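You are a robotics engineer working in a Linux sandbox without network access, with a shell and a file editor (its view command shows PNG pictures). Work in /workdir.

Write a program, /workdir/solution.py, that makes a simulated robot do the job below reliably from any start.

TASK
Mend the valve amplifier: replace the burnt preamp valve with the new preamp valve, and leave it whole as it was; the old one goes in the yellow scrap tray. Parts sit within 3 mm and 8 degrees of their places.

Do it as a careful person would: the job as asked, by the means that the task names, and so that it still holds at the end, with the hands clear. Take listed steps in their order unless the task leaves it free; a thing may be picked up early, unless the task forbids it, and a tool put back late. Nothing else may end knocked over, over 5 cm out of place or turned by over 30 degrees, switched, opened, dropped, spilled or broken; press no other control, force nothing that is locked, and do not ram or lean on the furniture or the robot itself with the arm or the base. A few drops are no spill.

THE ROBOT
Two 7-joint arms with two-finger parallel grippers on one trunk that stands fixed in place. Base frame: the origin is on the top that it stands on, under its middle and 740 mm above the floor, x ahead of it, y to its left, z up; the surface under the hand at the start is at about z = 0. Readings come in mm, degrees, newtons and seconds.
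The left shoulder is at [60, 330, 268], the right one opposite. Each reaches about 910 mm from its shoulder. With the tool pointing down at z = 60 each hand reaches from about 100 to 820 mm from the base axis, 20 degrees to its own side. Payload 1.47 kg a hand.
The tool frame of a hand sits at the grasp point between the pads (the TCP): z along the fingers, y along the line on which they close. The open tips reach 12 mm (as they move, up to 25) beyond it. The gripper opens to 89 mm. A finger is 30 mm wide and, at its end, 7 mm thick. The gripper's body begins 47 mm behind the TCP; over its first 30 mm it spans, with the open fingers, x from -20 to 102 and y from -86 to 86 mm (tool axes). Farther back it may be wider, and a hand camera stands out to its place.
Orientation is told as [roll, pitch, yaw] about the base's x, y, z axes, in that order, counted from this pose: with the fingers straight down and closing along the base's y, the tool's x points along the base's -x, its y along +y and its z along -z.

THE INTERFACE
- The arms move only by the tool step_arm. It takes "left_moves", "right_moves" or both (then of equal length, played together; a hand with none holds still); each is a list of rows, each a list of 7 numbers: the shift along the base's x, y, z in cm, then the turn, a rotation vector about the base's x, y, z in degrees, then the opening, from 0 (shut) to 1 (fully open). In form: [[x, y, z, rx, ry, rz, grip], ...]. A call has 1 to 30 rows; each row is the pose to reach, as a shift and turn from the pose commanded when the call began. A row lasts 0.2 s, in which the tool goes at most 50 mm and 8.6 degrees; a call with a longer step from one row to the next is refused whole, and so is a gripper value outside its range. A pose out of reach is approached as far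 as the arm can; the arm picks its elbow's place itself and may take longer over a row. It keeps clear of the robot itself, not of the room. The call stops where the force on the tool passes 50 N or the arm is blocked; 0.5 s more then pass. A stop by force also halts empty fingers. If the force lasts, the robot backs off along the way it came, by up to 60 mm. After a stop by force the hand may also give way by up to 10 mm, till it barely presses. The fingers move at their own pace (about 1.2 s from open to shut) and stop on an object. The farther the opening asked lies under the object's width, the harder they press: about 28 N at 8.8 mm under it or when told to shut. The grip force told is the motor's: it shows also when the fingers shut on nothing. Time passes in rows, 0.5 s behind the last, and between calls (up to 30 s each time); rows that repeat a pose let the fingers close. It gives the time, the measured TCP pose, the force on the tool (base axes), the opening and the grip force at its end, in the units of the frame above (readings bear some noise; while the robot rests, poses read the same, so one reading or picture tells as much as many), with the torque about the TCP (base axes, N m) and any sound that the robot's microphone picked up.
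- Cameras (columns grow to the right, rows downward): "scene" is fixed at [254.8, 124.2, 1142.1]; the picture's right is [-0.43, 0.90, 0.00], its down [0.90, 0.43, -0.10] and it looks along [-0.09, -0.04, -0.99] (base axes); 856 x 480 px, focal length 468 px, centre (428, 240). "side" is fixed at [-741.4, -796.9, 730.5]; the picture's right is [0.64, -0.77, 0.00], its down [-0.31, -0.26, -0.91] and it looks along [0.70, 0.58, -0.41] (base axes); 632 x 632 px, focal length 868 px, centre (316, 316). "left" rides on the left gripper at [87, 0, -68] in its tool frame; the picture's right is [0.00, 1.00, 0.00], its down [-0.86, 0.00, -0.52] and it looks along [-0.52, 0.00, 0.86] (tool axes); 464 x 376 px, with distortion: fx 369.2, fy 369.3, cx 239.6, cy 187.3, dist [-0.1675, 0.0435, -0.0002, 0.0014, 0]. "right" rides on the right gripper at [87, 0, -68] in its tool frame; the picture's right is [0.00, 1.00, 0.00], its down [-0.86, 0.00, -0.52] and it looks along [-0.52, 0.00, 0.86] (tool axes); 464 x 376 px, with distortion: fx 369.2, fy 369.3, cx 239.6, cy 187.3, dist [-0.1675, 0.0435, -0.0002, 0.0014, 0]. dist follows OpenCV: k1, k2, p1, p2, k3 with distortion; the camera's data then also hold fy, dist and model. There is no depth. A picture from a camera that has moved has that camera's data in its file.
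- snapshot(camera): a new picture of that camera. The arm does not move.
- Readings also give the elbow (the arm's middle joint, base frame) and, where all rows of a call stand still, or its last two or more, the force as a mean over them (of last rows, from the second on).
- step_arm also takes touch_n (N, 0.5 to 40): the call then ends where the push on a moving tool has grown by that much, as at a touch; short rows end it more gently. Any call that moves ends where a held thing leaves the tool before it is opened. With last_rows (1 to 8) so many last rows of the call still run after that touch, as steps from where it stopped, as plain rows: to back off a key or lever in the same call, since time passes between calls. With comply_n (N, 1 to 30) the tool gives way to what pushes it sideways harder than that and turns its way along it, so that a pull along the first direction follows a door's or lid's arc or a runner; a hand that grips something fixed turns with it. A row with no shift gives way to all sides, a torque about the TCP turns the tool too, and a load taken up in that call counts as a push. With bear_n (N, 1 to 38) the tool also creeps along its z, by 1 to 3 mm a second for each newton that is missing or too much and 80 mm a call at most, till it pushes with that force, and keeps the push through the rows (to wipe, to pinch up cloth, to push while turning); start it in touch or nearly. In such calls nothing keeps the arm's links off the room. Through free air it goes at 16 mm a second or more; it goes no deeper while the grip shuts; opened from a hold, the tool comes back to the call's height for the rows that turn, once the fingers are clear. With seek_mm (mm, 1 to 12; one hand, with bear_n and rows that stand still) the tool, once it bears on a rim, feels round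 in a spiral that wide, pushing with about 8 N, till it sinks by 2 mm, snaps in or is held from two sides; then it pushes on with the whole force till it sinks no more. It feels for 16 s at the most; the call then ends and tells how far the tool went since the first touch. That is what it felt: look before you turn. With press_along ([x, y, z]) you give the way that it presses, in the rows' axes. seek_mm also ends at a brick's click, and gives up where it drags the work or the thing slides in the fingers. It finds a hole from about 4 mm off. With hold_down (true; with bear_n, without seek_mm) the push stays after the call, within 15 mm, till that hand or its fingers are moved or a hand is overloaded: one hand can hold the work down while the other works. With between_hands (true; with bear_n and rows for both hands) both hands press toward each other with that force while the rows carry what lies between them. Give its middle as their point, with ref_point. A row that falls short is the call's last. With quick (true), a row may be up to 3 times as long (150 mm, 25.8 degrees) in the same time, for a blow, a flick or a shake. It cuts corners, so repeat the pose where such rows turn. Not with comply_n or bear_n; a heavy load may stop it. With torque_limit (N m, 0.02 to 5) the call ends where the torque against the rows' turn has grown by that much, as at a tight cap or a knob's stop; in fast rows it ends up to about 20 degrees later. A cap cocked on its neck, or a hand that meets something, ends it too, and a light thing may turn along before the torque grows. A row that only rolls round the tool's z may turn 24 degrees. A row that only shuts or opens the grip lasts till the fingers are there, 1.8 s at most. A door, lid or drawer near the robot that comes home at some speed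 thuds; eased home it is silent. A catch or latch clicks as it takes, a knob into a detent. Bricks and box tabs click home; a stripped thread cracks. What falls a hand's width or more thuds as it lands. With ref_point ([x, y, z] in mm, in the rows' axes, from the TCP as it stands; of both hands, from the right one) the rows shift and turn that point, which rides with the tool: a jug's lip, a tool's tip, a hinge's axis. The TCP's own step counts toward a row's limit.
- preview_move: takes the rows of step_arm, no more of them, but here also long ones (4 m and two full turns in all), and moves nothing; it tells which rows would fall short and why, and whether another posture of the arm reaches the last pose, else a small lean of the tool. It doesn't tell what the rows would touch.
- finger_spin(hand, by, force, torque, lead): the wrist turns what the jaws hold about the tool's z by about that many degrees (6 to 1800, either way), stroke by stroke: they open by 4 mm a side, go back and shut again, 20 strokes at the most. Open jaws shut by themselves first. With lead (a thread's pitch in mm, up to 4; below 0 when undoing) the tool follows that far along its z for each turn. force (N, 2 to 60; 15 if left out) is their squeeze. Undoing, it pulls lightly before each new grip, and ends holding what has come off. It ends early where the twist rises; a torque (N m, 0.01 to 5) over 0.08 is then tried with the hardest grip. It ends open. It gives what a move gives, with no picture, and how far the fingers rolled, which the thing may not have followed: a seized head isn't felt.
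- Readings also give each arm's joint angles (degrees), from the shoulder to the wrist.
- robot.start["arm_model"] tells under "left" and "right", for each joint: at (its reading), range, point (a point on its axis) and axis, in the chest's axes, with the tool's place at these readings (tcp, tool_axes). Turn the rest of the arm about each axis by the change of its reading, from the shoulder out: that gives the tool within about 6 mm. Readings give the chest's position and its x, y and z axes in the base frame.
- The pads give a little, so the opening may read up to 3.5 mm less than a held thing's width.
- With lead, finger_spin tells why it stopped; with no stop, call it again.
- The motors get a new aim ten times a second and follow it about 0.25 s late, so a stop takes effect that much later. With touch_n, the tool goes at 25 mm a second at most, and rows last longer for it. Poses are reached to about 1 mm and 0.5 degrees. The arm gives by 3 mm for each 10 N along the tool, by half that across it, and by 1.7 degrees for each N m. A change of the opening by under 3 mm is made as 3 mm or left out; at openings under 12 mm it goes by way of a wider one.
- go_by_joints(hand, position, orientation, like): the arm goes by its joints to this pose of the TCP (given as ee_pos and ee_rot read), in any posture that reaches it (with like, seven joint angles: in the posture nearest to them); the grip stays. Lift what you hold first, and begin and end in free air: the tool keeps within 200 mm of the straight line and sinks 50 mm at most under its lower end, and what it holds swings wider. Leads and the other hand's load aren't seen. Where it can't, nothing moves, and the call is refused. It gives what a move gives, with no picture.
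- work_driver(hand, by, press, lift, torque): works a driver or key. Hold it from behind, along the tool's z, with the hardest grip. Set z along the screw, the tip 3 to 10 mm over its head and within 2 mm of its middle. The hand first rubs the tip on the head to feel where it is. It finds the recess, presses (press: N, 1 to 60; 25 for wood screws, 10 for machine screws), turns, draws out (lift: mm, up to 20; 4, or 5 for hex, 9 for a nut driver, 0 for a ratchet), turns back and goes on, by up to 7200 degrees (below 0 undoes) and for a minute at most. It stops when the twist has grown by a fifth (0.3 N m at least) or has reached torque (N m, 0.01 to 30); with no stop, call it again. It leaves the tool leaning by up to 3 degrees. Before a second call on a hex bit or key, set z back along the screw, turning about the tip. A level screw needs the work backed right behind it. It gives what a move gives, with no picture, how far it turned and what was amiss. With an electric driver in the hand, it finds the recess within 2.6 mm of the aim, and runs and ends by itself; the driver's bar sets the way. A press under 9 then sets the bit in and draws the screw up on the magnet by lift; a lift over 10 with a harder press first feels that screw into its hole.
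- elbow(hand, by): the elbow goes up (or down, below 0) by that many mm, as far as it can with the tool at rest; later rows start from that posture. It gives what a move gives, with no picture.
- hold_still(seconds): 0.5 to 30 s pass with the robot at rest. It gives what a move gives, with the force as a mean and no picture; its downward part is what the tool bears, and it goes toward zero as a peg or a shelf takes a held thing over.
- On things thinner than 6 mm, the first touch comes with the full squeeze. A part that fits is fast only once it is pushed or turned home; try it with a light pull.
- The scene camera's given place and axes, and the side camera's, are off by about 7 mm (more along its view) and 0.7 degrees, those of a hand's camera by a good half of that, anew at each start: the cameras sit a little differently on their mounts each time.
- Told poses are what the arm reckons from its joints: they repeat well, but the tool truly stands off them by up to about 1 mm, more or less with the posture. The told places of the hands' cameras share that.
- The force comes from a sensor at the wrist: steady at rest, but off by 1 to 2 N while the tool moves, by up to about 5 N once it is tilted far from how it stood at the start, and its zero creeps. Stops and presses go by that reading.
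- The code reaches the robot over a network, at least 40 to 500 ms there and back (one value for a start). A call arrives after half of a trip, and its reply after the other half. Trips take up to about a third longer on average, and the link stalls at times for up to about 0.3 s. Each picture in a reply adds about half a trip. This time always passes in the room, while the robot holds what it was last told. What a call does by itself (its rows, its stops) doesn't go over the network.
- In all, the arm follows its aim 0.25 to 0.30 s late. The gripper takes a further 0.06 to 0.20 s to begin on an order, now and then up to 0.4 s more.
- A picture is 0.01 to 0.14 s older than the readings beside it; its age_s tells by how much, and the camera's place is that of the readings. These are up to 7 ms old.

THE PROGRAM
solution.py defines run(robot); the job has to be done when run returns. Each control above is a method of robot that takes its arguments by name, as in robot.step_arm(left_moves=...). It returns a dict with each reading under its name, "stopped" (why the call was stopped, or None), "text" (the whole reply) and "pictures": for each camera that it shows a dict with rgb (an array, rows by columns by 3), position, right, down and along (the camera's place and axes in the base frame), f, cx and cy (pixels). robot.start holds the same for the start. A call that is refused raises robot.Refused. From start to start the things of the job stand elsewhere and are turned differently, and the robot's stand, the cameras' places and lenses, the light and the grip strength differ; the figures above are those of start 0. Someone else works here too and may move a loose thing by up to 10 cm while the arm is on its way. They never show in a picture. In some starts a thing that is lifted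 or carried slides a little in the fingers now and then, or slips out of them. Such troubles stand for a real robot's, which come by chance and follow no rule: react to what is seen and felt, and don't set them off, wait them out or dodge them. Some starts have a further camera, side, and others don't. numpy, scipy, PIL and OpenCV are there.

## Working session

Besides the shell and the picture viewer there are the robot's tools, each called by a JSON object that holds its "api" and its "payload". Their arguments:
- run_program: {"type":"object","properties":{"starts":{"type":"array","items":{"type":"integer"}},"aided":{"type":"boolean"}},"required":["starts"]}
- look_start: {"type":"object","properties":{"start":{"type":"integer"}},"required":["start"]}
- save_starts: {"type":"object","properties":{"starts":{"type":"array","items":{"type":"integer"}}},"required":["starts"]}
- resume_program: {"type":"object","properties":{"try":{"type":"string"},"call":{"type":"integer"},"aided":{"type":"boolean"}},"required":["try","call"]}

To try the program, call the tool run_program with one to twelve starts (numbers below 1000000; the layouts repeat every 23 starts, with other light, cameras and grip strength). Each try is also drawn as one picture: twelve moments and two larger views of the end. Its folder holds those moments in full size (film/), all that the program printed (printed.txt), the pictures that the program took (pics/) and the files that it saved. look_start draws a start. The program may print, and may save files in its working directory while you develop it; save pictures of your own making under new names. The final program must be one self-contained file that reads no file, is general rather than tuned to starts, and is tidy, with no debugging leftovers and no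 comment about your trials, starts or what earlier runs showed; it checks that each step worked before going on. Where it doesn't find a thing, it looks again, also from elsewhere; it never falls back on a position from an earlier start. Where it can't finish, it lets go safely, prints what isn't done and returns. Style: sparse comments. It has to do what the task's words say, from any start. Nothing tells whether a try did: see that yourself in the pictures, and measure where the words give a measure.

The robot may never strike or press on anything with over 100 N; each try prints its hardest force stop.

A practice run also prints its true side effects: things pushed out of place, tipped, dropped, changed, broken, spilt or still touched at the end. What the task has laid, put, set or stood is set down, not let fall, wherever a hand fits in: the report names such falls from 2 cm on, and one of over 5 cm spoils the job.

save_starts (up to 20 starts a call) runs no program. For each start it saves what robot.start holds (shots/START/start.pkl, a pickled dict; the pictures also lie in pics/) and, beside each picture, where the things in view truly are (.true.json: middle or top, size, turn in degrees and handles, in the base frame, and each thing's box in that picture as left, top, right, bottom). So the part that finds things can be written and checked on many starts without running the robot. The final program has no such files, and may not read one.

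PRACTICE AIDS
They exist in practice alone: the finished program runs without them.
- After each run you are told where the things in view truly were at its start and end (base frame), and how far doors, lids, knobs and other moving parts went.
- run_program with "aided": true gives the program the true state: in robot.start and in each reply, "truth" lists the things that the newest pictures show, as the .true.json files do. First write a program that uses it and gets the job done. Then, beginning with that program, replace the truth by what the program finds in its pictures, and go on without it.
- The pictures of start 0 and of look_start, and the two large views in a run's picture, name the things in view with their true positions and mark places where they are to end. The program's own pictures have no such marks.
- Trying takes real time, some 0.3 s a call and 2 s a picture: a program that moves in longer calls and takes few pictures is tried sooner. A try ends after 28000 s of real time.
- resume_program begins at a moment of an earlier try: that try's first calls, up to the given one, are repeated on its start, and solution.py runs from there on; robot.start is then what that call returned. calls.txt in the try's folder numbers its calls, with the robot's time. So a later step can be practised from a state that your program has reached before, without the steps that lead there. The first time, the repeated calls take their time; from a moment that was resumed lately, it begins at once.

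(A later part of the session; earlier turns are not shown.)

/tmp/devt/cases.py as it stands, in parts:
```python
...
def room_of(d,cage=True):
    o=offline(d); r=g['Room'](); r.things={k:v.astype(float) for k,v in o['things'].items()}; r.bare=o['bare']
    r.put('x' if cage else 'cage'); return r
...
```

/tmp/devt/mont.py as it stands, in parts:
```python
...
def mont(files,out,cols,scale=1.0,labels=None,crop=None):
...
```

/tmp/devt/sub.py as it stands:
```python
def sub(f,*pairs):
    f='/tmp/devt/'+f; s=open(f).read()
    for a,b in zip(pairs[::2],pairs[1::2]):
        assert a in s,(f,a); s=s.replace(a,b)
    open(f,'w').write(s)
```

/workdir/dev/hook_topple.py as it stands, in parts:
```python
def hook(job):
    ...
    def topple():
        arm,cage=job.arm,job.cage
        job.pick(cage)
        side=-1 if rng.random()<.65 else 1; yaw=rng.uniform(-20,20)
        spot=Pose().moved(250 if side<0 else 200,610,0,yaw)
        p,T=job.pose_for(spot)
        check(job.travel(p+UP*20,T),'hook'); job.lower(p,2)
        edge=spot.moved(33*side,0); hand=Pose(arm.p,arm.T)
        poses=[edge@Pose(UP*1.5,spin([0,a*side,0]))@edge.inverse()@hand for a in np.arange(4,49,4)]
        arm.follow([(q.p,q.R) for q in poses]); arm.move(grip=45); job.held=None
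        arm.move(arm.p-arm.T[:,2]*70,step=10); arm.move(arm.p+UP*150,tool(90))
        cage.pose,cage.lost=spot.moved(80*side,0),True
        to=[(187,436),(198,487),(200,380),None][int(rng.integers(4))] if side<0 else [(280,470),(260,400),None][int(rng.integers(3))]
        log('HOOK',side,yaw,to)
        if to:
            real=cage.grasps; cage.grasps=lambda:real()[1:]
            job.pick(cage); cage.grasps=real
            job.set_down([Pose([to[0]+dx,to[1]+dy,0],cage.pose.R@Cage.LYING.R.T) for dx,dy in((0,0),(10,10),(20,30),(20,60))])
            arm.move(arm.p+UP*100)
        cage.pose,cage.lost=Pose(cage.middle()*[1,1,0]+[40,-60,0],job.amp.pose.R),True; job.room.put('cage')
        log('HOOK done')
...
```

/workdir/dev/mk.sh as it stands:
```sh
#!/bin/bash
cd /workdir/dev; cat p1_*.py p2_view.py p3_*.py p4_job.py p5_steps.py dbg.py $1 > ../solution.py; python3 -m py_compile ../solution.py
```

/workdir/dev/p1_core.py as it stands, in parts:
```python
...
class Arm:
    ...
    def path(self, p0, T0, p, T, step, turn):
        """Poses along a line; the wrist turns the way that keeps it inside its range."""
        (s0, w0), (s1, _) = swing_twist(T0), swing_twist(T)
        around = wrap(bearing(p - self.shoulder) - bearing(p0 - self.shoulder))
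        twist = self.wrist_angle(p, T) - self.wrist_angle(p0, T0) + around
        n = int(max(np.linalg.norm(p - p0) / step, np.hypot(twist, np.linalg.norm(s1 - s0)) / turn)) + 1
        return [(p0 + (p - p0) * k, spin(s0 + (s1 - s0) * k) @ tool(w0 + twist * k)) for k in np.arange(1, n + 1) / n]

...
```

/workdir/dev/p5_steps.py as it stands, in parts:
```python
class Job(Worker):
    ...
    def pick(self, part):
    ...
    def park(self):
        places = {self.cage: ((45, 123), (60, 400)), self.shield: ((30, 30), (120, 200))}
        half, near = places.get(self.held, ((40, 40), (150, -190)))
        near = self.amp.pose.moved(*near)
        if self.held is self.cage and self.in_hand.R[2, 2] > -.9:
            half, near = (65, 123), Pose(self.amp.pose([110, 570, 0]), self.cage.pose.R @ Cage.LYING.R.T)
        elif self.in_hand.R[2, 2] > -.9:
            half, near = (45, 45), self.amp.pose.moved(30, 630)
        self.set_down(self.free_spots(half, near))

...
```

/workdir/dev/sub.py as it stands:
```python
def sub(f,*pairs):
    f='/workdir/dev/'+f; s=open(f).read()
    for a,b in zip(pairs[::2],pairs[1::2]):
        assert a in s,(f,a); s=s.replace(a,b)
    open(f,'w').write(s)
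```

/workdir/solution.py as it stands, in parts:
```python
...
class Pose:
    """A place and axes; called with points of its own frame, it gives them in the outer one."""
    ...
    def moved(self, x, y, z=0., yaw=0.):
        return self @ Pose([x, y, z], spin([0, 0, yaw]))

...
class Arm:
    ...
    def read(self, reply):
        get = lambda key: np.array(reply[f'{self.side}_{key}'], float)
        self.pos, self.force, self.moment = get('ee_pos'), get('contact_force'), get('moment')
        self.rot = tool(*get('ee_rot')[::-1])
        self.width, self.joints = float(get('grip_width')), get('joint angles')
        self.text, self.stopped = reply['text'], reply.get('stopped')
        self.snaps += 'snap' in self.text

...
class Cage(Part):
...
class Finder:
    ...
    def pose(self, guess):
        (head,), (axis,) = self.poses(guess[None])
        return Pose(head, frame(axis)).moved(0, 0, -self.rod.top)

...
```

```bash
cd /workdir/runs; f(){ grep -v -E 'snap|^handle|preview' $1/log.txt | sed -e 's/ M \[[^]]*\]//' -e 's/stopped in row.*\(left the tool\|changed by\|force\).*/STOP \1/' | cut -c1-175; }; f 036_start0 | sed -n '/HOOK -\?1/,$p' | grep -v 'refit.* 0\.[0-3][0-9]* ' | awk '!/ \[[-0-9.]*, [-0-9.]*, (3[5-9]|4[0-9])[0-9]\.[0-9]\]/' | head -90
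```

```text
HOOK -1 9.33 (200, 380)
35 elbo l t 60.8 [103.5, 586.0, 300.1] [0.0, -0.1, 89.9] F [0.2, -0.1, 0.1] w 44.5 J [-67, -44, -9, 141, -6, 82, -163] {'by': 120} ['left hand out of reach, approached as far 
refit cage 3 [ 2.   -0.33 -0.   -0.    0.   -1.61] 0.55 | T [171.0, 596.0, 33.0] -81.0 90
48 step l t 76.8 [207.8, 714.3, 97.8] [0.0, 0.2, -81.4] F [0.2, -0.1, 0.2] w 21.4 J [-100, 1, 31, 139, -1, 39, 30]  
grasp 300.11 22 [207.32 714.24  56.  ] [ -0.     0.   -81.61]
50 step l t 78.2 [208.0, 714.8, 158.3] [0.1, 0.3, -81.5] F [-0.1, 0.0, 0.1] w 21.4 J [-99, -6, 30, 135, 4, 49, 26]  
refit cage 3 [ 1.79 -1.24 -0.   -0.    0.   -1.18] 0.62 | T [171.0, 596.0, 33.0] -81.0 90
61 step l t 96.2 [239.6, 494.8, 98.2] [0.0, 0.0, 99.1] F [0.1, -0.1, 0.2] w 21.4 J [-49, -35, 8, 171, 7, 44, -128]  
grasp 300.18 22 [240.2  494.64  56.  ] [ 0.    0.   98.82]
63 step l t 97.3 [239.7, 494.7, 98.3] [0.0, 0.0, 99.1] F [0.0, 0.0, 0.1] w 21.4 J [-49, -35, 8, 171, 7, 44, -128]  
64 step l t 99.9 [239.6, 495.2, 56.2] [0.1, 0.0, 99.1] F [-0.1, -0.1, 0.2] w 21.4 J [-49, -25, 8, 173, 7, 31, -128] {'touch_n': 4} 
65 step l t 101.3 [239.6, 495.2, 56.2] [0.0, 0.0, 98.7] F [0.0, 0.0, 0.2] w 3.9 J [-49, -25, 8, 173, 7, 31, -128]  
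66 step l t 103.7 [239.6, 494.3, 82.4] [-0.1, 0.0, 98.8] F [0.1, -0.2, -1.7] w 3.9 J [-48, -32, 7, 172, 6, 39, -128]  
68 step l t 106.0 [268.3, 279.3, 82.3] [0.1, -0.2, 98.7] F [-0.2, 0.6, -1.1] w 3.9 J [-11, -46, 35, 176, 33, 49, -89]  
69 step l t 107.4 [268.9, 279.5, 75.4] [0.0, 0.0, 98.8] F [0.1, -0.1, -1.5] w 3.9 J [-11, -44, 35, 176, 33, 47, -90] {'touch_n': 2} ["STOP changed by
70 step l t 108.6 [269.0, 279.5, 75.4] [0.0, 0.0, 98.8] F [0.1, -0.1, 0.0] w 17.9 J [-11, -44, 35, 176, 33, 47, -90]  
71 step l t 110.2 [268.6, 279.2, 117.6] [-0.1, 0.0, 98.8] F [0.2, -0.2, -0.1] w 17.9 J [-12, -53, 30, 173, 28, 59, -89]  
72 step l t 111.8 [268.5, 279.5, 217.7] [-0.1, 0.0, 98.8] F [0.2, 0.0, 0.1] w 17.9 J [-16, -60, 23, 159, 20, 79, -89]  
HOOK done
refit cage 3 [ 1.39  1.42 -0.   -0.    0.   -1.55] 0.58 | T [200.0, 379.0, 33.0] -81.0 90
84 step l t 130.7 [236.0, 496.8, 97.9] [0.0, 0.1, -81.7] F [-0.1, 0.1, 0.2] w 21.8 J [-89, -51, 53, 168, 47, 59, 20]  
grasp 300.01 22 [236.58 497.08  56.  ] [ -0.     0.   -81.55]
86 step l t 132.1 [236.8, 497.0, 158.6] [0.2, 0.1, -81.7] F [-0.3, -0.3, 0.0] w 21.8 J [-89, -59, 43, 162, 38, 72, 21]  
87 elbo l t 133.4 [236.5, 497.2, 158.2] [0.1, 0.0, -81.7] F [-0.2, -0.1, 0.2] w 21.8 J [-62, -46, 19, 164, 15, 60, 41] {'by': 120} ['left hand out of reach, approached as far 
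refit cage 3 [ 0.9   1.08 -0.    0.    0.   -1.02] 0.63 | T [200.0, 379.0, 33.0] -81.0 90
98 step l t 151.2 [269.1, 277.9, 98.3] [0.0, -0.3, 99.0] F [-0.1, -0.3, 0.2] w 21.8 J [3, -45, 14, 175, 12, 49, -75]  
grasp 300.01 22 [269.57 278.29  56.  ] [ 0.    0.   98.98]
100 step l t 152.3 [269.2, 278.0, 98.4] [0.0, -0.2, 99.0] F [-0.1, -0.3, 0.1] w 21.8 J [3, -45, 14, 175, 12, 49, -75]  
101 step l t 154.9 [269.9, 278.5, 56.5] [0.0, -0.3, 99.0] F [0.0, -0.3, 0.2] w 21.8 J [4, -34, 15, 178, 14, 35, -76] {'touch_n': 4} 
102 step l t 156.3 [269.7, 278.6, 56.4] [0.0, 0.0, 98.9] F [-0.3, -0.2, 0.1] w 3.9 J [4, -34, 15, 178, 14, 35, -76]  
103 step l t 159.0 [270.0, 277.8, 82.9] [0.1, -0.3, 99.1] F [0.2, -0.8, -1.4] w 3.9 J [4, -41, 14, 176, 13, 44, -75]  
105 step l t 161.5 [311.8, 490.1, 81.1] [0.1, -0.3, 99.1] F [-0.7, 0.2, -1.8] w 3.9 J [-23, -17, -9, 162, -5, 35, -109]  
106 step l t 164.1 [313.1, 489.9, 56.7] [0.1, -0.1, 98.8] F [-0.3, -0.5, 0.9] w 3.9 J [-23, -12, -10, 163, -4, 29, -110] {'touch_n': 2} ["STOP changed by
107 step l t 165.1 [313.0, 489.9, 56.6] [0.1, 0.0, 98.8] F [-0.1, -0.2, 0.1] w 17.9 J [-23, -12, -10, 163, -4, 29, -110]  
108 step l t 166.7 [312.6, 489.7, 102.4] [0.1, -0.1, 98.8] F [-0.2, -0.4, -0.3] w 17.9 J [-23, -21, -9, 160, -5, 40, -109]  
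110 step l t 169.4 [202.1, 441.9, 334.9] [-0.1, -0.1, 75.0] F [0.0, -0.1, 0.1] w 17.9 J [-20, -60, -8, 142, -7, 98, -130]  
refit cage 3 [-0.01 -1.54 -0.   -0.    0.    2.75] 0.6 | T [244.0, 591.0, 33.0] -81.0 90
120 step l t 186.4 [182.3, 581.1, 78.9] [-0.3, 60.1, -171.5] F [0.4, 0.7, -1.0] w 67.9 J [-28, -47, -90, 173, 24, 26, -126]  
grasp 0.21 68 [182.63 581.2   37.  ] [  86.15    6.59 -149.21]
refit cage 1 [-0.56 -0.76 -0.   -0.    0.    0.  ] 0.56 | T [244.0, 591.0, 33.0] -81.0 90
122 step l t 187.8 [182.7, 581.5, 138.9] [-0.5, 59.9, -171.6] F [0.5, 0.7, -0.5] w 67.9 J [-47, -51, -68, 175, 22, 37, -113]  
123 elbo l t 189.5 [182.5, 581.6, 138.7] [-0.5, 60.0, -171.6] F [0.6, 1.0, -0.4] w 67.9 J [-84, -25, -21, 170, 61, 61, -140] {'by': 120} ['left hand out of reach, approached a
132 step l t 202.7 [203.1, 440.9, 334.8] [0.1, -0.2, 75.0] F [0.0, -0.2, 0.1] w 67.9 J [-30, -59, -3, 142, -3, 97, -137]  
135 step l t 210.4 [182.8, 581.4, 78.7] [-0.1, 60.1, -171.4] F [0.4, 0.9, -0.4] w 67.9 J [-28, -44, -88, 172, 31, 27, -130]  
grasp 0.22 68 [182.79 581.41  37.  ] [  86.23    6.45 -149.37]
refit cage 1 [-1.13 -0.79 -0.   -0.    0.   -0.37] 0.47 | T [244.0, 591.0, 33.0] -81.0 90
137 step l t 211.6 [182.8, 581.4, 78.7] [-0.2, 60.0, -171.5] F [0.4, 0.8, -0.3] w 67.9 J [-28, -44, -88, 172, 31, 27, -130]  
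138 step l t 214.2 [182.5, 581.8, 37.0] [-0.2, 60.0, -171.5] F [0.6, 0.7, -0.4] w 67.9 J [-13, -47, -105, 169, 32, 20, -139] {'touch_n': 4} 
139 step l t 216.1 [182.5, 581.4, 37.0] [-0.1, 60.1, -171.5] F [-0.7, 0.0, 1.2] w 51.9 J [-13, -47, -105, 169, 32, 20, -139]  
140 step l t 218.4 [182.6, 581.7, 62.3] [-0.1, 59.7, -171.5] F [0.3, 0.7, -3.3] w 51.9 J [-22, -44, -94, 171, 32, 24, -134]  
141 elbo l t 220.0 [182.9, 581.8, 62.3] [-0.1, 59.8, -171.6] F [0.5, 0.8, -3.3] w 51.9 J [-20, -7, -83, 166, 73, 55, -161] {'by': 120} ['left hand out of reach, approached as 
143 step l t 223.9 [246.7, 592.3, 143.0] [0.1, -29.6, -171.5] F [0.5, 0.3, -2.4] w 51.9 J [-72, -2, 29, 134, -15, 73, -27]  
144 step l t 226.7 [247.3, 592.2, 117.4] [-0.2, -30.2, -171.3] F [0.8, 0.2, -2.2] w 51.9 J [-71, 1, 28, 135, -18, 70, -24] {'touch_n': 2} ["STOP changed by
145 step l t 227.9 [247.4, 592.2, 117.5] [-0.2, -30.2, -171.3] F [0.7, 0.4, 0.7] w 63.6 J [-71, 1, 28, 135, -18, 70, -24]  
146 step l t 229.5 [247.0, 591.9, 159.6] [-0.2, -30.2, -171.3] F [0.5, 0.3, 0.6] w 63.6 J [-71, -3, 28, 132, -15, 76, -27]  
refit cage 3 [-0.09  0.83  0.   -0.    0.   -1.15] 0.82 | T [243.0, 592.0, 55.0] -81.0 0
158 step l t 248.8 [242.0, 591.6, 158.3] [0.0, -0.1, 98.7] F [-0.1, -0.2, 0.2] w 29.6 J [-48, -24, -6, 152, -3, 51, -133]  
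grasp 0.01 30 [242.91 591.83 116.  ] [ 0.    0.   98.85]
160 step l t 249.9 [243.0, 591.8, 158.4] [0.0, -0.2, 98.7] F [-0.2, -0.1, 0.2] w 29.6 J [-48, -24, -6, 152, -3, 51, -133]  
161 step l t 252.5 [243.0, 591.9, 116.2] [0.0, -0.1, 98.7] F [-0.2, -0.1, 0.3] w 29.6 J [-47, -19, -7, 156, -3, 42, -133] {'touch_n': 4} 
162 step l t 253.9 [242.9, 591.9, 116.1] [0.0, -0.1, 98.7] F [-0.4, -0.1, 0.3] w 12.1 J [-47, -19, -7, 156, -3, 42, -133]  
164 step l t 256.5 [243.4, 592.0, 141.9] [0.0, -0.1, 98.7] F [-0.2, -0.4, -2.7] w 12.1 J [-47, -22, -7, 154, -3, 48, -133]  
166 step l t 261.6 [135.0, 19.1, 275.8] [0.3, -0.1, 90.2] F [-0.1, 0.0, -2.6] w 12.1 J [-14, -76, 49, 131, 51, 108, -67]  
168 step l t 263.3 [135.5, 19.7, 265.9] [0.2, -0.1, 90.2] F [-0.2, -0.3, -2.6] w 12.1 J [-14, -77, 50, 133, 52, 108, -67]  
169 step l t 268.2 [135.5, 19.6, 200.7] [0.2, -0.1, 90.2] F [0.0, -0.3, -2.6] w 12.1 J [-11, -82, 58, 141, 59, 103, -68] {'touch_n': 4} 
170 step l t 270.9 [135.5, 20.0, 177.3] [0.0, -0.1, 90.1] F [-0.1, -0.1, -2.2] w 12.1 J [-10, -84, 61, 143, 63, 101, -68] {'touch_n': 4} ["STOP changed by
172 step l t 274.4 [135.1, 19.9, 176.0] [0.0, -0.1, 90.1] F [-1.3, 2.7, 6.4] w 12.1 J [-10, -83, 61, 144, 63, 101, -68]  
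173 step l t 276.0 [135.2, 19.9, 176.0] [0.0, -0.1, 90.1] F [0.0, 0.0, 0.1] w 25.7 J [-10, -83, 61, 144, 63, 100, -68]  
174 step l t 277.6 [135.5, 19.8, 214.7] [0.0, -0.1, 90.1] F [0.0, -0.2, 0.2] w 25.7 J [-11, -81, 56, 139, 58, 103, -68]  
off [0.27 0.32 0.31] 0.08 0.84 | T [135.0, 20.0, 115.0] -90.0 0
176 step l t 279.4 [135.4, 19.7, 320.6] [0.0, 0.0, 90.1] F [-0.3, -0.2, 0.4] w 25.7 J [-16, -72, 45, 124, 47, 111, -67]  
```

```bash
cd /workdir/runs; f(){ grep -v -E 'snap|^handle' $1/log.txt | sed -e 's/ M \[[^]]*\]//' -e 's/stopped in row.*\(left the tool\|changed by\|force\).*/STOP \1/' | cut -c1-175; }; f 036_start3 | sed -n '/HOOK -\?1/,$p' | grep -v 'refit.* 0\.[0-3][0-9]* ' | awk '!/ \[[-0-9.]*, [-0-9.]*, (3[5-9]|4[0-9])[0-9]\.[0-9]\]/' | head -32; echo; f 036_start2 | sed -n '/HOOK done/,$p' | grep -E 'grasp|preview|HOOK|TROUBLE' | head -12
```

```text
HOOK -1 14.69 (198, 487)
46 step l t 75.6 [189.1, 707.0, 98.1] [0.0, 0.0, -76.3] F [0.0, 0.3, -0.1] w 21.6 J [-56, -1, -14, 142, 0, 39, 33]  
grasp 300.1 22 [188.86 706.87  56.  ] [ -0.     0.   -76.19]
48 step l t 77.0 [188.8, 706.5, 158.1] [0.0, 0.1, -76.3] F [-0.1, 0.0, 0.0] w 21.6 J [-56, -8, -14, 138, -2, 50, 34]  
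refit cage 3 [ 1.51 -0.64 -0.   -0.    0.    0.09] 0.64 | T [163.0, 586.0, 33.0] -76.0 90
59 step l t 95.4 [242.4, 490.5, 97.7] [0.0, -0.1, 104.0] F [0.0, 0.3, 0.0] w 21.6 J [-15, -39, -31, 170, -26, 47, -97]  
grasp 300.16 22 [242.13 491.21  56.  ] [  0.     0.   104.09]
61 step l t 96.6 [242.5, 492.0, 97.8] [0.0, -0.1, 104.1] F [-0.1, 0.4, -0.2] w 21.6 J [-15, -39, -31, 170, -26, 47, -97]  
62 step l t 99.2 [241.5, 491.3, 56.1] [0.0, -0.1, 104.1] F [-0.1, 0.5, 0.1] w 21.6 J [-14, -28, -35, 172, -29, 34, -97] {'touch_n': 4} 
63 step l t 100.6 [241.6, 491.4, 56.2] [0.0, -0.1, 104.0] F [0.3, 0.6, 0.3] w 4.0 J [-14, -28, -35, 172, -29, 34, -97]  
64 step l t 103.0 [241.4, 490.4, 82.3] [-0.2, 0.2, 104.1] F [-0.3, 0.7, -2.7] w 4.0 J [-15, -36, -33, 171, -28, 43, -98]  
66 step l t 104.7 [275.8, 392.8, 82.0] [0.0, -0.2, 104.0] F [-0.1, 0.7, 0.0] w 0.0 J [-1, -39, -19, 175, -18, 43, -79]  ['STOP left the tool
TROUBLE the arm was stopped on its way | T [183.0, 529.0, 33.0] -77.0 90
67 step l t 107.5 [275.4, 392.5, 181.9] [0.0, -0.1, 104.1] F [-0.1, 0.2, -0.1] w 0.0 J [0, -53, -15, 164, -13, 68, -79]  
refit cage 3 [-2.23  5.11 -0.   -0.    0.   -0.75] 0.65 | T [183.0, 529.0, 33.0] -77.0 90
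78 preview left hand would fall short: row 9, 10, 11, 12, 13, 14, 15 (row 9: joint 2, 4 at its end (1 is at the shoulder); short by
79 preview left hand would fall short: row 9, 10, 11, 12, 13, 14, 15, 16 (row 9: joint 2, 4 at its end (1 is at the shoulder); shor
80 preview left hand would fall short: row 12, 13, 14, 15, 16 (row 12: the arm would meet the robot's body; short by 29.0 mm and 4.
82 preview left hand would fall short: row 9, 10, 11, 12, 13, 14, 15 (row 9: joint 2, 4 at its end (1 is at the shoulder); short by
83 preview left hand would fall short: row 9, 10, 11, 12, 13, 14, 15, 16 (row 9: joint 2, 4 at its end (1 is at the shoulder); shor
84 preview left hand would fall short: row 12, 13, 14, 15, 16 (row 12: the arm would meet the robot's body; short by 28.0 mm and 4.
86 preview left hand would fall short: row 9, 10, 11, 12, 13, 14, 15 (row 9: joint 2, 4 at its end (1 is at the shoulder); short by
87 preview left hand would fall short: row 9, 10, 11, 12, 13, 14, 15, 16 (row 9: joint 2, 4 at its end (1 is at the shoulder); shor
88 preview left hand would fall short: row 12, 13, 14, 15, 16 (row 12: the arm would meet the robot's body; short by 28.0 mm and 4.
91 step l t 131.7 [210.2, 648.7, 97.6] [0.1, -0.2, -77.0] F [0.0, 0.2, 0.0] w 22.1 J [-55, -9, -9, 151, -2, 38, 39]  
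grasp 300.13 22 [210.3  648.13  56.  ] [ -0.    -0.   -76.75]
93 step l t 133.0 [210.3, 648.2, 157.4] [0.2, -0.1, -77.0] F [-0.4, 0.0, -0.1] w 22.1 J [-55, -17, -9, 147, -3, 50, 40]  
104 preview left hand would fall short: row 8, 9, 10, 11, 12, 13 (row 8: joint 2, 4 at its end (1 is at the shoulder); short by 30.0
105 preview left hand would fall short: row 8, 9, 10, 11, 12, 13 (row 8: the arm would meet the robot's body; short by 6.0 mm and 1.
106 preview left hand would fall short: row 7, 8, 9, 10, 11, 12, 13 (row 7: joint 2, 4 at its end (1 is at the shoulder); short by 3
108 preview left hand would fall short: row 8, 9, 10, 11, 12, 13 (row 8: joint 2, 4 at its end (1 is at the shoulder); short by 30.0
109 preview left hand would fall short: row 9, 10, 11, 12 (row 9: the arm would meet the robot's body; short by 34.0 mm and 7.0 degr

HOOK done
grasp 300.08 22 [227.43 283.44  56.  ] [-0.   -0.   99.32]
grasp 300.07 22 [192.71 502.8   56.  ] [ -0.   -0.  -80.8]
grasp 300.18 22 [210.89 523.44  56.  ] [-0.   -0.   99.19]
grasp 300.06 22 [174.93 743.74  56.  ] [  0.    -0.   -80.68]
grasp 300.18 22 [212.3  522.91  56.  ] [-0.   -0.   99.54]
grasp 300.06 22 [175.02 742.87  56.  ] [ -0.    -0.   -80.29]
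grasp 300.18 22 [213.21 522.83  56.  ] [-0.   -0.   99.81]
grasp 300.06 22 [174.75 741.9   56.  ] [ -0.    -0.   -79.78]
TROUBLE the cage could not be gripped the right way | T [248.0, 644.0, 33.0] -80.0 90
grasp 300.18 22 [214.63 524.7   56.  ] [ -0.    -0.   100.31]
grasp 300.06 22 [174.16 744.52  56.  ] [ -0.    -0.   -79.53]
```

```bash
cd /workdir/runs; f(){ grep -v -E 'snap|^handle|preview' $1/log.txt | sed -e 's/ M \[[^]]*\]//' -e 's/stopped in row.*\(left the tool\|changed by\|force\).*/STOP \1/' | cut -c1-200; }; f 036_start3 | sed -n '/^93 step/,$p' | grep -v 'refit.* 0\.[0-3][0-9]* ' | awk '!/ \[[-0-9.]*, [-0-9.]*, (3[5-9]|4[0-9])[0-9]\.[0-9]\]/' | head -40
cd ../dev; cat > /tmp/t.py <<'E'
import sys; sys.path.insert(0,'/workdir/dev')
from cases import *
import cv2
ims=[]
for d in ('036_start2','036_start3','036_start0','036_start1'):
    r=room_of(d); im=np.uint8(np.dstack([np.clip(r.top*1.5+(r.top>0)*40,0,255),r.bare*90,r.top*0]))[::-1,::-1]
    ims.append(np.ascontiguousarray(im))
mont(ims,'/tmp/m.png',2,1.3)
E
OMP_NUM_THREADS=1 python3 /tmp/t.py
```

```text
93 step l t 133.0 [210.3, 648.2, 157.4] [0.2, -0.1, -77.0] F [-0.4, 0.0, -0.1] w 22.1 J [-55, -17, -9, 147, -3, 50, 40]  
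117 step l t 159.6 [261.3, 433.5, 97.7] [0.0, 0.0, 103.7] F [-0.1, 0.5, 0.1] w 22.1 J [-5, -43, -27, 173, -24, 49, -86]  
grasp 300.15 22 [261.21 433.2   56.  ] [  0.     0.   103.57]
119 step l t 160.8 [261.3, 433.5, 97.9] [-0.1, 0.0, 103.7] F [-0.1, 0.5, 0.1] w 22.1 J [-5, -44, -27, 173, -24, 49, -86]  
120 step l t 163.3 [261.1, 433.5, 56.3] [0.0, 0.1, 103.7] F [-0.1, 0.3, 0.0] w 22.1 J [-5, -32, -30, 176, -27, 36, -85] {'touch_n': 4} 
121 step l t 164.8 [261.0, 433.5, 56.3] [0.0, 0.0, 103.6] F [-0.4, 0.7, 0.0] w 4.0 J [-5, -32, -30, 176, -27, 36, -85]  
122 step l t 167.2 [261.5, 433.1, 82.4] [-0.1, -0.1, 103.6] F [0.0, 0.2, -1.8] w 4.0 J [-5, -40, -28, 174, -25, 45, -85]  
124 step l t 170.6 [248.0, 546.3, 202.7] [-7.7, 34.3, 165.7] F [0.1, 0.2, 0.0] w 0.0 J [-30, -63, -43, 169, -10, 46, -65]  ['STOP left the tool
TROUBLE the arm was stopped on its way | T [184.0, 525.0, 33.0] -31.0 90
125 step l t 172.4 [248.1, 546.0, 260.2] [-7.8, 34.2, 165.6] F [0.3, 0.4, 0.0] w 0.0 J [-28, -66, -36, 162, -7, 56, -61]  
126 elbo l t 173.8 [248.3, 545.9, 259.9] [-7.8, 34.1, 165.7] F [0.2, 0.5, -0.5] w 0.0 J [-56, -54, -13, 161, 24, 60, -87] {'by': 120} ['left hand out of reach, approached as far as the arm can: row 1'
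refit cage 3 [ 0.86 -0.97 -0.   -0.   -0.    1.07] 0.63 | T [184.0, 525.0, 33.0] -31.0 90
138 step l t 193.6 [117.0, 627.9, 98.1] [0.0, -0.2, 149.0] F [-0.1, 0.1, 0.1] w 22.1 J [-59, -20, -20, 160, -11, 39, -101]  
grasp 300.07 22 [117.05 627.97  56.  ] [ -0.     0.   149.07]
140 step l t 195.0 [116.9, 627.6, 158.3] [-0.1, -0.3, 149.0] F [-0.2, 0.4, -0.1] w 22.1 J [-61, -29, -17, 155, -11, 53, -101]  
151 step l t 211.5 [306.4, 513.1, 98.3] [-0.1, -0.2, 149.4] F [0.0, 0.4, 0.1] w 22.1 J [-64, -21, 29, 159, 15, 40, -78]  
grasp 300.17 22 [306.72 514.16  56.  ] [ -0.     0.   149.16]
153 step l t 212.7 [306.8, 514.8, 98.6] [-0.2, -0.1, 149.5] F [0.0, 0.5, 0.0] w 22.1 J [-64, -21, 29, 159, 15, 40, -78]  
154 step l t 215.3 [307.0, 514.4, 55.7] [-0.1, -0.1, 149.1] F [0.0, 0.2, -0.1] w 22.1 J [-65, -11, 31, 161, 12, 29, -76] {'touch_n': 4} 
155 step l t 216.7 [306.9, 514.4, 55.6] [-0.1, -0.1, 149.1] F [-0.3, 0.6, 0.1] w 4.0 J [-65, -11, 31, 161, 12, 29, -76]  
156 step l t 219.1 [307.3, 514.5, 82.0] [0.1, 0.2, 149.1] F [-0.1, 0.3, -2.0] w 4.0 J [-63, -17, 29, 160, 14, 36, -78]  
158 step l t 225.0 [235.4, 722.0, 54.0] [89.2, 0.6, -94.6] F [0.4, -0.5, -1.7] w 4.0 J [-85, 45, -15, 121, 81, 102, -78]  ['stops so far: 1, the hardest at 50 N', 'STOP force
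TROUBLE the arm was stopped on its way | T [281.0, 612.0, 104.0] 103.0 2
159 step l t 227.8 [235.8, 722.2, 153.8] [89.4, 0.5, -94.6] F [0.8, -0.6, -4.1] w 4.0 J [-83, 27, -18, 129, 79, 102, -68]  ['stops so far: 1, the hardest at 50 N']
161 step l t 233.3 [347.9, 621.4, 81.7] [0.3, 0.0, 149.4] F [-0.4, -0.2, -1.0] w 4.0 J [-55, 3, 9, 140, 0, 36, -75]  ['stops so far: 1, the hardest at 50 N']
162 step l t 236.1 [348.4, 622.1, 56.4] [0.3, 0.1, 149.3] F [-0.1, -0.5, 0.4] w 4.0 J [-54, 7, 9, 140, -1, 32, -74] {'touch_n': 2} ['stops so far: 1, the hardest at 50 N', "STOP changed by
163 step l t 237.3 [348.4, 622.1, 56.3] [0.3, 0.1, 149.3] F [-0.3, 0.2, 0.0] w 18.1 J [-54, 7, 9, 140, -1, 32, -74]  ['stops so far: 1, the hardest at 50 N']
164 step l t 238.9 [347.3, 621.8, 102.5] [0.3, 0.1, 149.3] F [-0.2, 0.3, -0.2] w 18.1 J [-54, 0, 9, 139, 0, 40, -76]  ['stops so far: 1, the hardest at 50 N']
refit cage 3 [-0.11  1.04 -0.   -0.    0.    1.51] 0.63 | T [226.0, 632.0, 33.0] -31.0 90
176 step l t 257.6 [156.3, 734.7, 98.4] [0.5, -0.2, 149.7] F [-0.1, 0.1, 0.0] w 22.1 J [-51, 2, -25, 138, 0, 40, -107]  ['stops so far: 1, the hardest at 50 N']
grasp 300.07 22 [156.93 734.67  56.  ] [  0.     0.   149.51]
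178 step l t 259.1 [157.1, 734.6, 158.7] [0.4, -0.3, 149.7] F [-0.3, 0.2, -0.1] w 22.1 J [-50, -5, -25, 134, -3, 50, -104]  ['stops so far: 1, the hardest at 50 N']
refit cage 3 [-0.09  1.34 -0.   -0.    0.    1.37] 0.64 | T [226.0, 632.0, 33.0] -31.0 90
189 step l t 275.8 [347.5, 622.1, 98.3] [0.3, -0.1, 149.4] F [-0.5, 0.0, 0.0] w 22.1 J [-49, 0, 4, 139, 0, 39, -75]  ['stops so far: 1, the hardest at 50 N']
grasp 300.19 22 [348.36 621.97  56.  ] [  0.     0.   149.37]
refit cage 1 [ 0.46 -0.58 -0.    0.    0.   -0.01] 0.4 | T [226.0, 632.0, 33.0] -31.0 90
191 step l t 277.1 [348.7, 621.8, 98.0] [0.2, -0.1, 149.5] F [-0.5, -0.2, 0.1] w 22.1 J [-49, 1, 4, 139, 0, 39, -75]  ['stops so far: 1, the hardest at 50 N']
192 step l t 279.7 [348.9, 622.1, 55.5] [0.2, -0.1, 149.5] F [-0.1, 0.1, 0.0] w 22.1 J [-49, 7, 4, 140, -1, 32, -75] {'touch_n': 4} ['stops so far: 1, the hardest at 50 N']
193 step l t 281.1 [348.9, 622.1, 55.5] [0.2, -0.1, 149.5] F [-0.4, -0.1, 0.1] w 4.0 J [-49, 7, 4, 140, -1, 32, -75]  ['stops so far: 1, the hardest at 50 N']
194 step l t 283.5 [348.6, 621.7, 81.5] [0.4, 0.0, 149.5] F [-0.5, 0.5, -2.4] w 4.0 J [-49, 3, 3, 140, 0, 37, -75]  ['stops so far: 1, the hardest at 50 N']
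```

View /tmp/m.png

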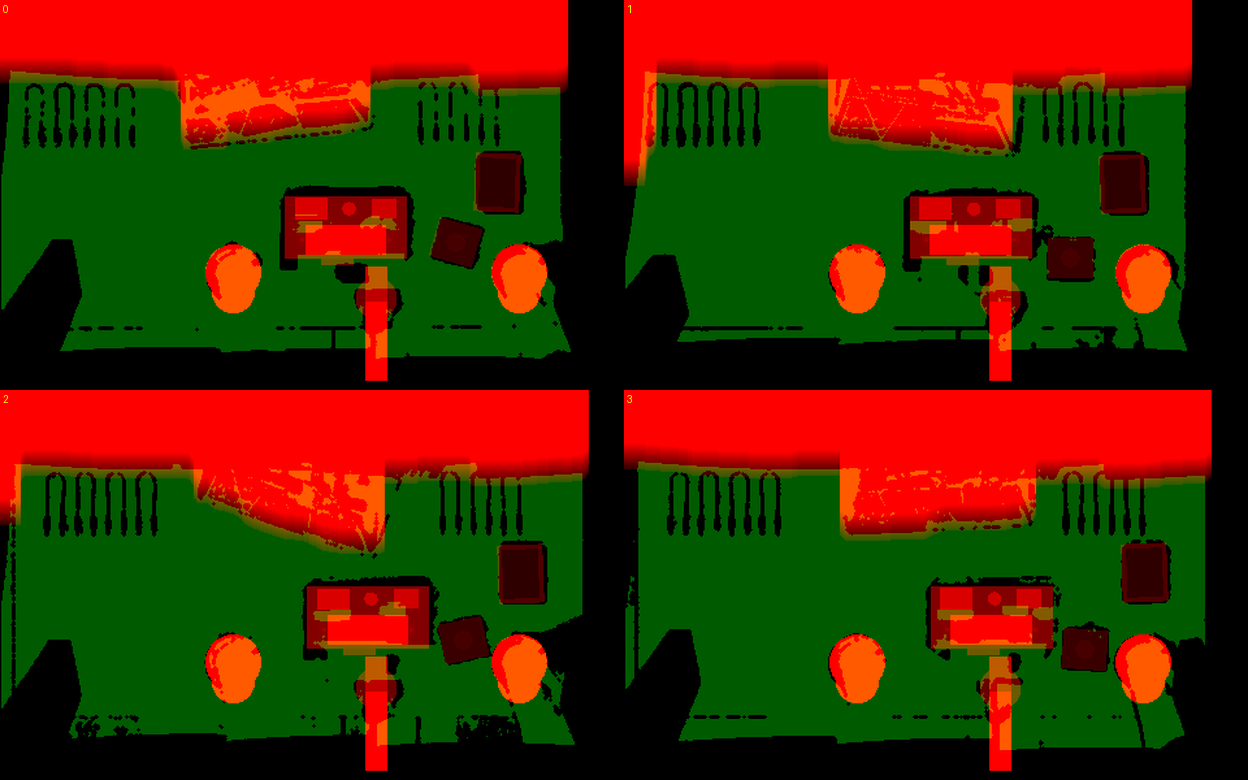

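```bash
cd /workdir/dev; python3 - <<'E'
from sub import sub
sub('p5_steps.py',
"half, near = (65, 123), Pose(self.amp.pose([110, 570, 0]), self.cage.pose.R @ Cage.LYING.R.T)",
"half, near = (65, 123), Pose(self.amp.pose([60, 570, 0]), self.cage.pose.R @ Cage.LYING.R.T).moved(-60, 0)")
sub('hook_topple.py',"""        arm,cage=job.arm,job.cage
""","""        arm,cage=job.arm,job.cage
        if hasattr(job,'did'): return
""","""        cage.pose,cage.lost=spot.moved(80*side,0),True
""","""        cage.pose,cage.lost=spot.moved(80*side,0),True; job.did=1
""","job.pick(cage); cage.grasps=real","""
            try: job.pick(cage)
            finally: cage.grasps=real""".lstrip('\n '),"rng.uniform(-20,20)","rng.uniform(-35,35)")
E
./mk.sh hook_topple.py; python3 -c "compile(open('../solution.py').read(),'s','exec')"
```

```text
(no output)
```

{"api": "run_program", "payload": {"starts": [2,3,4,5,6,7], "aided": true}}

```text
start 2: the program ran to its end; ended at 224 s after 141 calls; force stops 0; side effects: none; picture: runs/037_start2/film.png
truly, at the start (base frame, mm): new preamp valve middle [115.0, -221.0, 39.0], turned 76.0 degrees; valve cage middle [135.0, 70.0, 115.0], turned -90.0 degrees; yellow scrap tray top [265.0, -282.0, 4.0], turned 90.0 degrees; amplifier leaflet middle [466.0, 230.0, 133.0], turned -84.0 degrees; blue mini plug middle [374.0, -208.0, 5.0], turned 90.0 degrees; blue mini plug middle [374.0, -172.0, 5.0], turned 90.0 degrees; blue mini plug middle [374.0, -242.0, 5.0], turned 90.0 degrees; blue mini plug middle [374.0, -138.0, 5.0], turned 90.0 degrees; blue mini plug middle [374.0, -278.0, 5.0], turned 90.0 degrees; blue mini plug middle [374.0, -102.0, 5.0], turned 90.0 degrees; yellow scrap tray middle [265.0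, -282.0, 13.0], turned -90.0 degrees; blue harness lead middle [449.0, -189.0, 2.0]; blue harness lead middle [449.0, -259.0, 2.0]; blue harness lead middle [449.0, -119.0, 2.0]; valve amplifier middle [158.0, 70.0, 59.0], turned -90.0 degrees; spare valve board middle [127.0, -186.0, 11.0], turned -105.0 degrees
truly, at the end (base frame, mm): new preamp valve middle [115.0, -221.0, 39.0], turned 76.0 degrees; power valve middle [135.0, 70.0, 100.0], turned -90.0 degrees; rectifier valve middle [135.0, 14.0, 96.0], turned -90.0 degrees; valve shield middle [135.0, 126.0, 89.0], turned -90.0 degrees; valve cage middle [266.0, 403.0, 33.0], turned -108.0 degrees; yellow scrap tray top [265.0, -282.0, 4.0], turned 90.0 degrees; amplifier leaflet middle [466.0, 230.0, 133.0], turned -84.0 degrees; red mini plug middle [374.0, 562.0, 5.0], turned 90.0 degrees; red mini plug middle [374.0, 598.0, 5.0], turned 90.0 degrees; red harness lead middle [449.0, 580.0, 2.0]; valve amplifier middle [158.0, 70.0, 59.0], turned -90.0 degrees
Trouble: there is no place for the cage.
Trouble: there is no place for the cage.
Trouble: there is no place for the cage.
Trouble: there is no place for the cage.
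Trouble: there is no place for the cage.
Trouble: there is no place for the cage.
Not done: put the cage back.

start 3: the program ran to its end; ended at 147 s after 185 calls; force stops 0; side effects: none; picture: runs/037_start3/film.png
truly, at the start (base frame, mm): new preamp valve middle [148.0, -101.0, 27.0], turned -39.0 degrees; power valve middle [135.0, 70.0, 100.0], turned -90.0 degrees; rectifier valve middle [135.0, 14.0, 96.0], turned -90.0 degrees; valve shield middle [135.0, 126.0, 89.0], turned -90.0 degrees; valve cage middle [135.0, 70.0, 115.0], turned -90.0 degrees; yellow scrap tray top [265.0, -282.0, 4.0], turned 90.0 degrees; amplifier leaflet middle [450.0, 165.0, 133.0], turned -97.0 degrees; blue mini plug middle [374.0, -138.0, 5.0], turned 90.0 degrees; blue mini plug middle [374.0, -172.0, 5.0], turned 90.0 degrees; blue mini plug middle [374.0, -102.0, 5.0], turned 90.0 degrees; blue mini plug middle [374.0, -208.0, 5.0], turned 90.0 degrees; blue mini plug middle [374.0, -242.0, 5.0], turned 90.0 degrees; blue harness lead middle [449.0, -119.0, 2.0]; blue harness lead middle [449.0, -189.0, 2.0]; blue mini plug middle [374.0, -278.0, 5.0], turned 90.0 degrees; blue harness lead middle [449.0, -259.0, 2.0]
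truly, at the end (base frame, mm): new preamp valve middle [148.0, -101.0, 27.0], turned -39.0 degrees; power valve middle [135.0, 70.0, 100.0], turned -90.0 degrees; rectifier valve middle [135.0, 14.0, 96.0], turned -90.0 degrees; valve shield middle [135.0, 126.0, 89.0], turned -90.0 degrees; valve cage middle [304.0, 683.0, 37.0], turned -111.0 degrees; yellow scrap tray top [265.0, -282.0, 4.0], turned 90.0 degrees; red mini plug middle [374.0, 701.0, 5.0], turned 90.0 degrees; red mini plug middle [374.0, 668.0, 5.0], turned 90.0 degrees; red mini plug middle [374.0, 633.0, 5.0], turned 90.0 degrees; red mini plug middle [374.0, 598.0, 5.0], turned 90.0 degrees; red mini plug middle [374.0, 562.0, 5.0], turned 90.0 degrees; red harness lead middle [449.0, 650.0, 2.0]; red harness lead middle [449.0, 580.0, 2.0]
Trouble: there is no place for the cage.
Trouble: there is no place for the cage.
Trouble: there is no place for the cage.
Trouble: there is no place for the cage.
Trouble: there is no place for the cage.
Trouble: there is no place for the cage.
Not done: take the cage off, take the shield off, put the burnt valve in the scrap tray, fit the new valve, put the shield back, put the cage back.

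start 4: the program ran to its end; ended at 293 s after 180 calls; force stops 0; side effects: none; picture: runs/037_start4/film.png
truly, at the start (base frame, mm): new preamp valve middle [142.0, -214.0, 27.0], turned 44.0 degrees; valve cage middle [135.0, 70.0, 115.0], turned -90.0 degrees; yellow scrap tray top [265.0, -282.0, 4.0], turned 90.0 degrees; amplifier leaflet middle [453.0, 154.0, 133.0], turned -87.0 degrees; valve amplifier middle [158.0, 70.0, 59.0], turned -90.0 degrees; blue mini plug middle [374.0, -138.0, 5.0], turned 90.0 degrees; blue mini plug middle [374.0, -172.0, 5.0], turned 90.0 degrees; blue mini plug middle [374.0, -102.0, 5.0], turned 90.0 degrees
truly, at the end (base frame, mm): new preamp valve middle [142.0, -214.0, 27.0], turned 44.0 degrees; valve cage middle [135.0, 70.0, 115.0], turned -90.0 degrees; yellow scrap tray top [265.0, -282.0, 4.0], turned 90.0 degrees; valve amplifier middle [158.0, 70.0, 59.0], turned -90.0 degrees; spare valve board middle [90.0, -156.0, 11.0], turned -84.0 degrees; amplifier leaflet middle [453.0, 154.0, 133.0], turned -87.0 degrees; blue mini plug middle [374.0, -102.0, 5.0], turned 90.0 degrees; blue mini plug middle [374.0, -138.0, 5.0], turned 90.0 degrees
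The amplifier is mended.

start 5: the program ran to its end; ended at 333 s after 182 calls; force stops 0; side effects: hw red b was pushed out of place; picture: runs/037_start5/film.png
truly, at the start (base frame, mm): new preamp valve middle [112.0, -139.0, 24.0], turned 14.0 degrees; power valve middle [135.0, 20.0, 100.0], turned -90.0 degrees; rectifier valve middle [135.0, -36.0, 96.0], turned -90.0 degrees; valve shield middle [135.0, 76.0, 89.0], turned -90.0 degrees; valve cage middle [135.0, 20.0, 115.0], turned -90.0 degrees; yellow scrap tray top [265.0, -332.0, 4.0], turned 90.0 degrees; amplifier leaflet middle [443.0, 118.0, 133.0], turned -92.0 degrees; valve amplifier middle [158.0, 20.0, 59.0], turned -90.0 degrees; blue mini plug middle [374.0, -152.0, 5.0], turned 90.0 degrees; blue harness lead middle [449.0, -169.0, 2.0]; blue mini plug middle [374.0, -188.0, 5.0], turned 90.0 degrees; blue mini plug middle [374.0, -222.0, 5.0], turned 90.0 degrees; blue mini plug middle [374.0, -258.0, 5.0], turned 90.0 degrees; blue mini plug middle [374.0, -292.0, 5.0], turned 90.0 degrees; yellow scrap tray middle [265.0, -332.0, 13.0], turned -90.0 degrees; blue mini plug middle [374.0, -328.0, 5.0], turned 90.0 degrees
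truly, at the end (base frame, mm): new preamp valve middle [112.0, -139.0, 24.0], turned 14.0 degrees; power valve middle [135.0, 20.0, 100.0], turned -90.0 degrees; rectifier valve middle [135.0, -36.0, 96.0], turned -90.0 degrees; valve shield middle [135.0, 76.0, 89.0], turned -90.0 degrees; valve cage middle [135.0, 20.0, 115.0], turned -90.0 degrees; yellow scrap tray top [265.0, -332.0, 4.0], turned 90.0 degrees; valve amplifier middle [158.0, 20.0, 59.0], turned -90.0 degrees; spare valve board middle [88.0, -213.0, 11.0], turned -89.0 degrees; amplifier leaflet middle [443.0, 118.0, 133.0], turned -92.0 degrees; blue mini plug middle [374.0, -152.0, 5.0], turned 90.0 degrees; blue mini plug middle [374.0, -188.0, 5.0], turned 90.0 degrees
The amplifier is mended.

start 6: the program ran to its end; ended at 330 s after 194 calls; force stops 0; side effects: none; picture: runs/037_start6/film.png
truly, at the start (base frame, mm): new preamp valve middle [83.0, -166.0, 39.0], turned -61.0 degrees; valve cage middle [135.0, 70.0, 115.0], turned -90.0 degrees; yellow scrap tray top [265.0, -282.0, 4.0], turned 90.0 degrees; amplifier leaflet middle [457.0, 176.0, 133.0], turned -93.0 degrees; blue mini plug middle [374.0, -102.0, 5.0], turned 90.0 degrees; blue mini plug middle [374.0, -138.0, 5.0], turned 90.0 degrees; blue mini plug middle [374.0, -172.0, 5.0], turned 90.0 degrees; blue harness lead middle [449.0, -120.0, 2.0]; blue mini plug middle [374.0, -208.0, 5.0], turned 90.0 degrees; blue harness lead middle [449.0, -190.0, 2.0]; blue mini plug middle [374.0, -242.0, 5.0], turned 90.0 degrees; blue mini plug middle [374.0, -278.0, 5.0], turned 90.0 degrees; blue harness lead middle [449.0, -260.0, 2.0]; yellow scrap tray middle [265.0, -282.0, 13.0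], turned -90.0 degrees; valve amplifier middle [158.0, 70.0, 59.0], turned -90.0 degrees; spare valve board middle [110.0, -146.0, 11.0], turned -102.0 degrees
truly, at the end (base frame, mm): new preamp valve middle [83.0, -166.0, 39.0], turned -61.0 degrees; valve cage middle [135.0, 70.0, 115.0], turned -90.0 degrees; yellow scrap tray top [265.0, -282.0, 4.0], turned 90.0 degrees; valve amplifier middle [158.0, 70.0, 59.0], turned -90.0 degrees; spare valve board middle [110.0, -146.0, 11.0], turned -102.0 degrees; amplifier leaflet middle [457.0, 176.0, 133.0], turned -93.0 degrees; blue mini plug middle [374.0, -102.0, 5.0], turned 90.0 degrees; blue mini plug middle [374.0, -138.0, 5.0], turned 90.0 degrees
The amplifier is mended.

start 7: the program ran to its end; ended at 162 s after 214 calls; force stops 0; side effects: none; picture: runs/037_start7/film.png
truly, at the start (base frame, mm): new preamp valve middle [67.0, -219.0, 39.0], turned -20.0 degrees; power valve middle [135.0, 20.0, 100.0], turned -90.0 degrees; rectifier valve middle [135.0, -36.0, 96.0], turned -90.0 degrees; valve shield middle [135.0, 76.0, 89.0], turned -90.0 degrees; valve cage middle [135.0, 20.0, 115.0], turned -90.0 degrees; yellow scrap tray top [265.0, -332.0, 4.0], turned 90.0 degrees; amplifier leaflet middle [456.0, 154.0, 133.0], turned -69.0 degrees; blue mini plug middle [374.0, -222.0, 5.0], turned 90.0 degrees; blue mini plug middle [374.0, -258.0, 5.0], turned 90.0 degrees; blue mini plug middle [374.0, -188.0, 5.0], turned 90.0 degrees; blue mini plug middle [374.0, -292.0, 5.0], turned 90.0 degrees; blue mini plug middle [374.0, -152.0, 5.0], turned 90.0 degrees; valve amplifier middle [158.0, 20.0, 59.0], turned -90.0 degrees; yellow scrap tray middle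 [265.0, -332.0, 13.0], turned -90.0 degrees; blue mini plug middle [374.0, -328.0, 5.0], turned 90.0 degrees; blue harness lead middle [449.0, -239.0, 2.0]
truly, at the end (base frame, mm): new preamp valve middle [67.0, -219.0, 39.0], turned -20.0 degrees; power valve middle [135.0, 20.0, 100.0], turned -90.0 degrees; rectifier valve middle [135.0, -36.0, 96.0], turned -90.0 degrees; valve shield middle [135.0, 76.0, 89.0], turned -90.0 degrees; valve cage middle [131.0, 569.0, 33.0], turned -115.0 degrees; yellow scrap tray top [265.0, -332.0, 4.0], turned 90.0 degrees; red mini plug middle [374.0, 548.0, 5.0], turned 90.0 degrees; red mini plug middle [374.0, 512.0, 5.0], turned 90.0 degrees; red mini plug middle [374.0, 582.0, 5.0], turned 90.0 degrees; red mini plug middle [374.0, 618.0, 5.0], turned 90.0 degrees; red mini plug middle [374.0, 651.0, 5.0], turned 90.0 degrees; red harness lead middle [449.0, 530.0, 2.0]; red harness lead middle [449.0, 600.0, 2.0]
Trouble: there is no place for the cage.
Trouble: there is no place for the cage.
Trouble: there is no place for the cage.
Trouble: there is no place for the cage.
Trouble: there is no place for the cage.
Trouble: there is no place for the cage.
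Not done: take the cage off, take the shield off, put the burnt valve in the scrap tray, fit the new valve, put the shield back, put the cage back.
```

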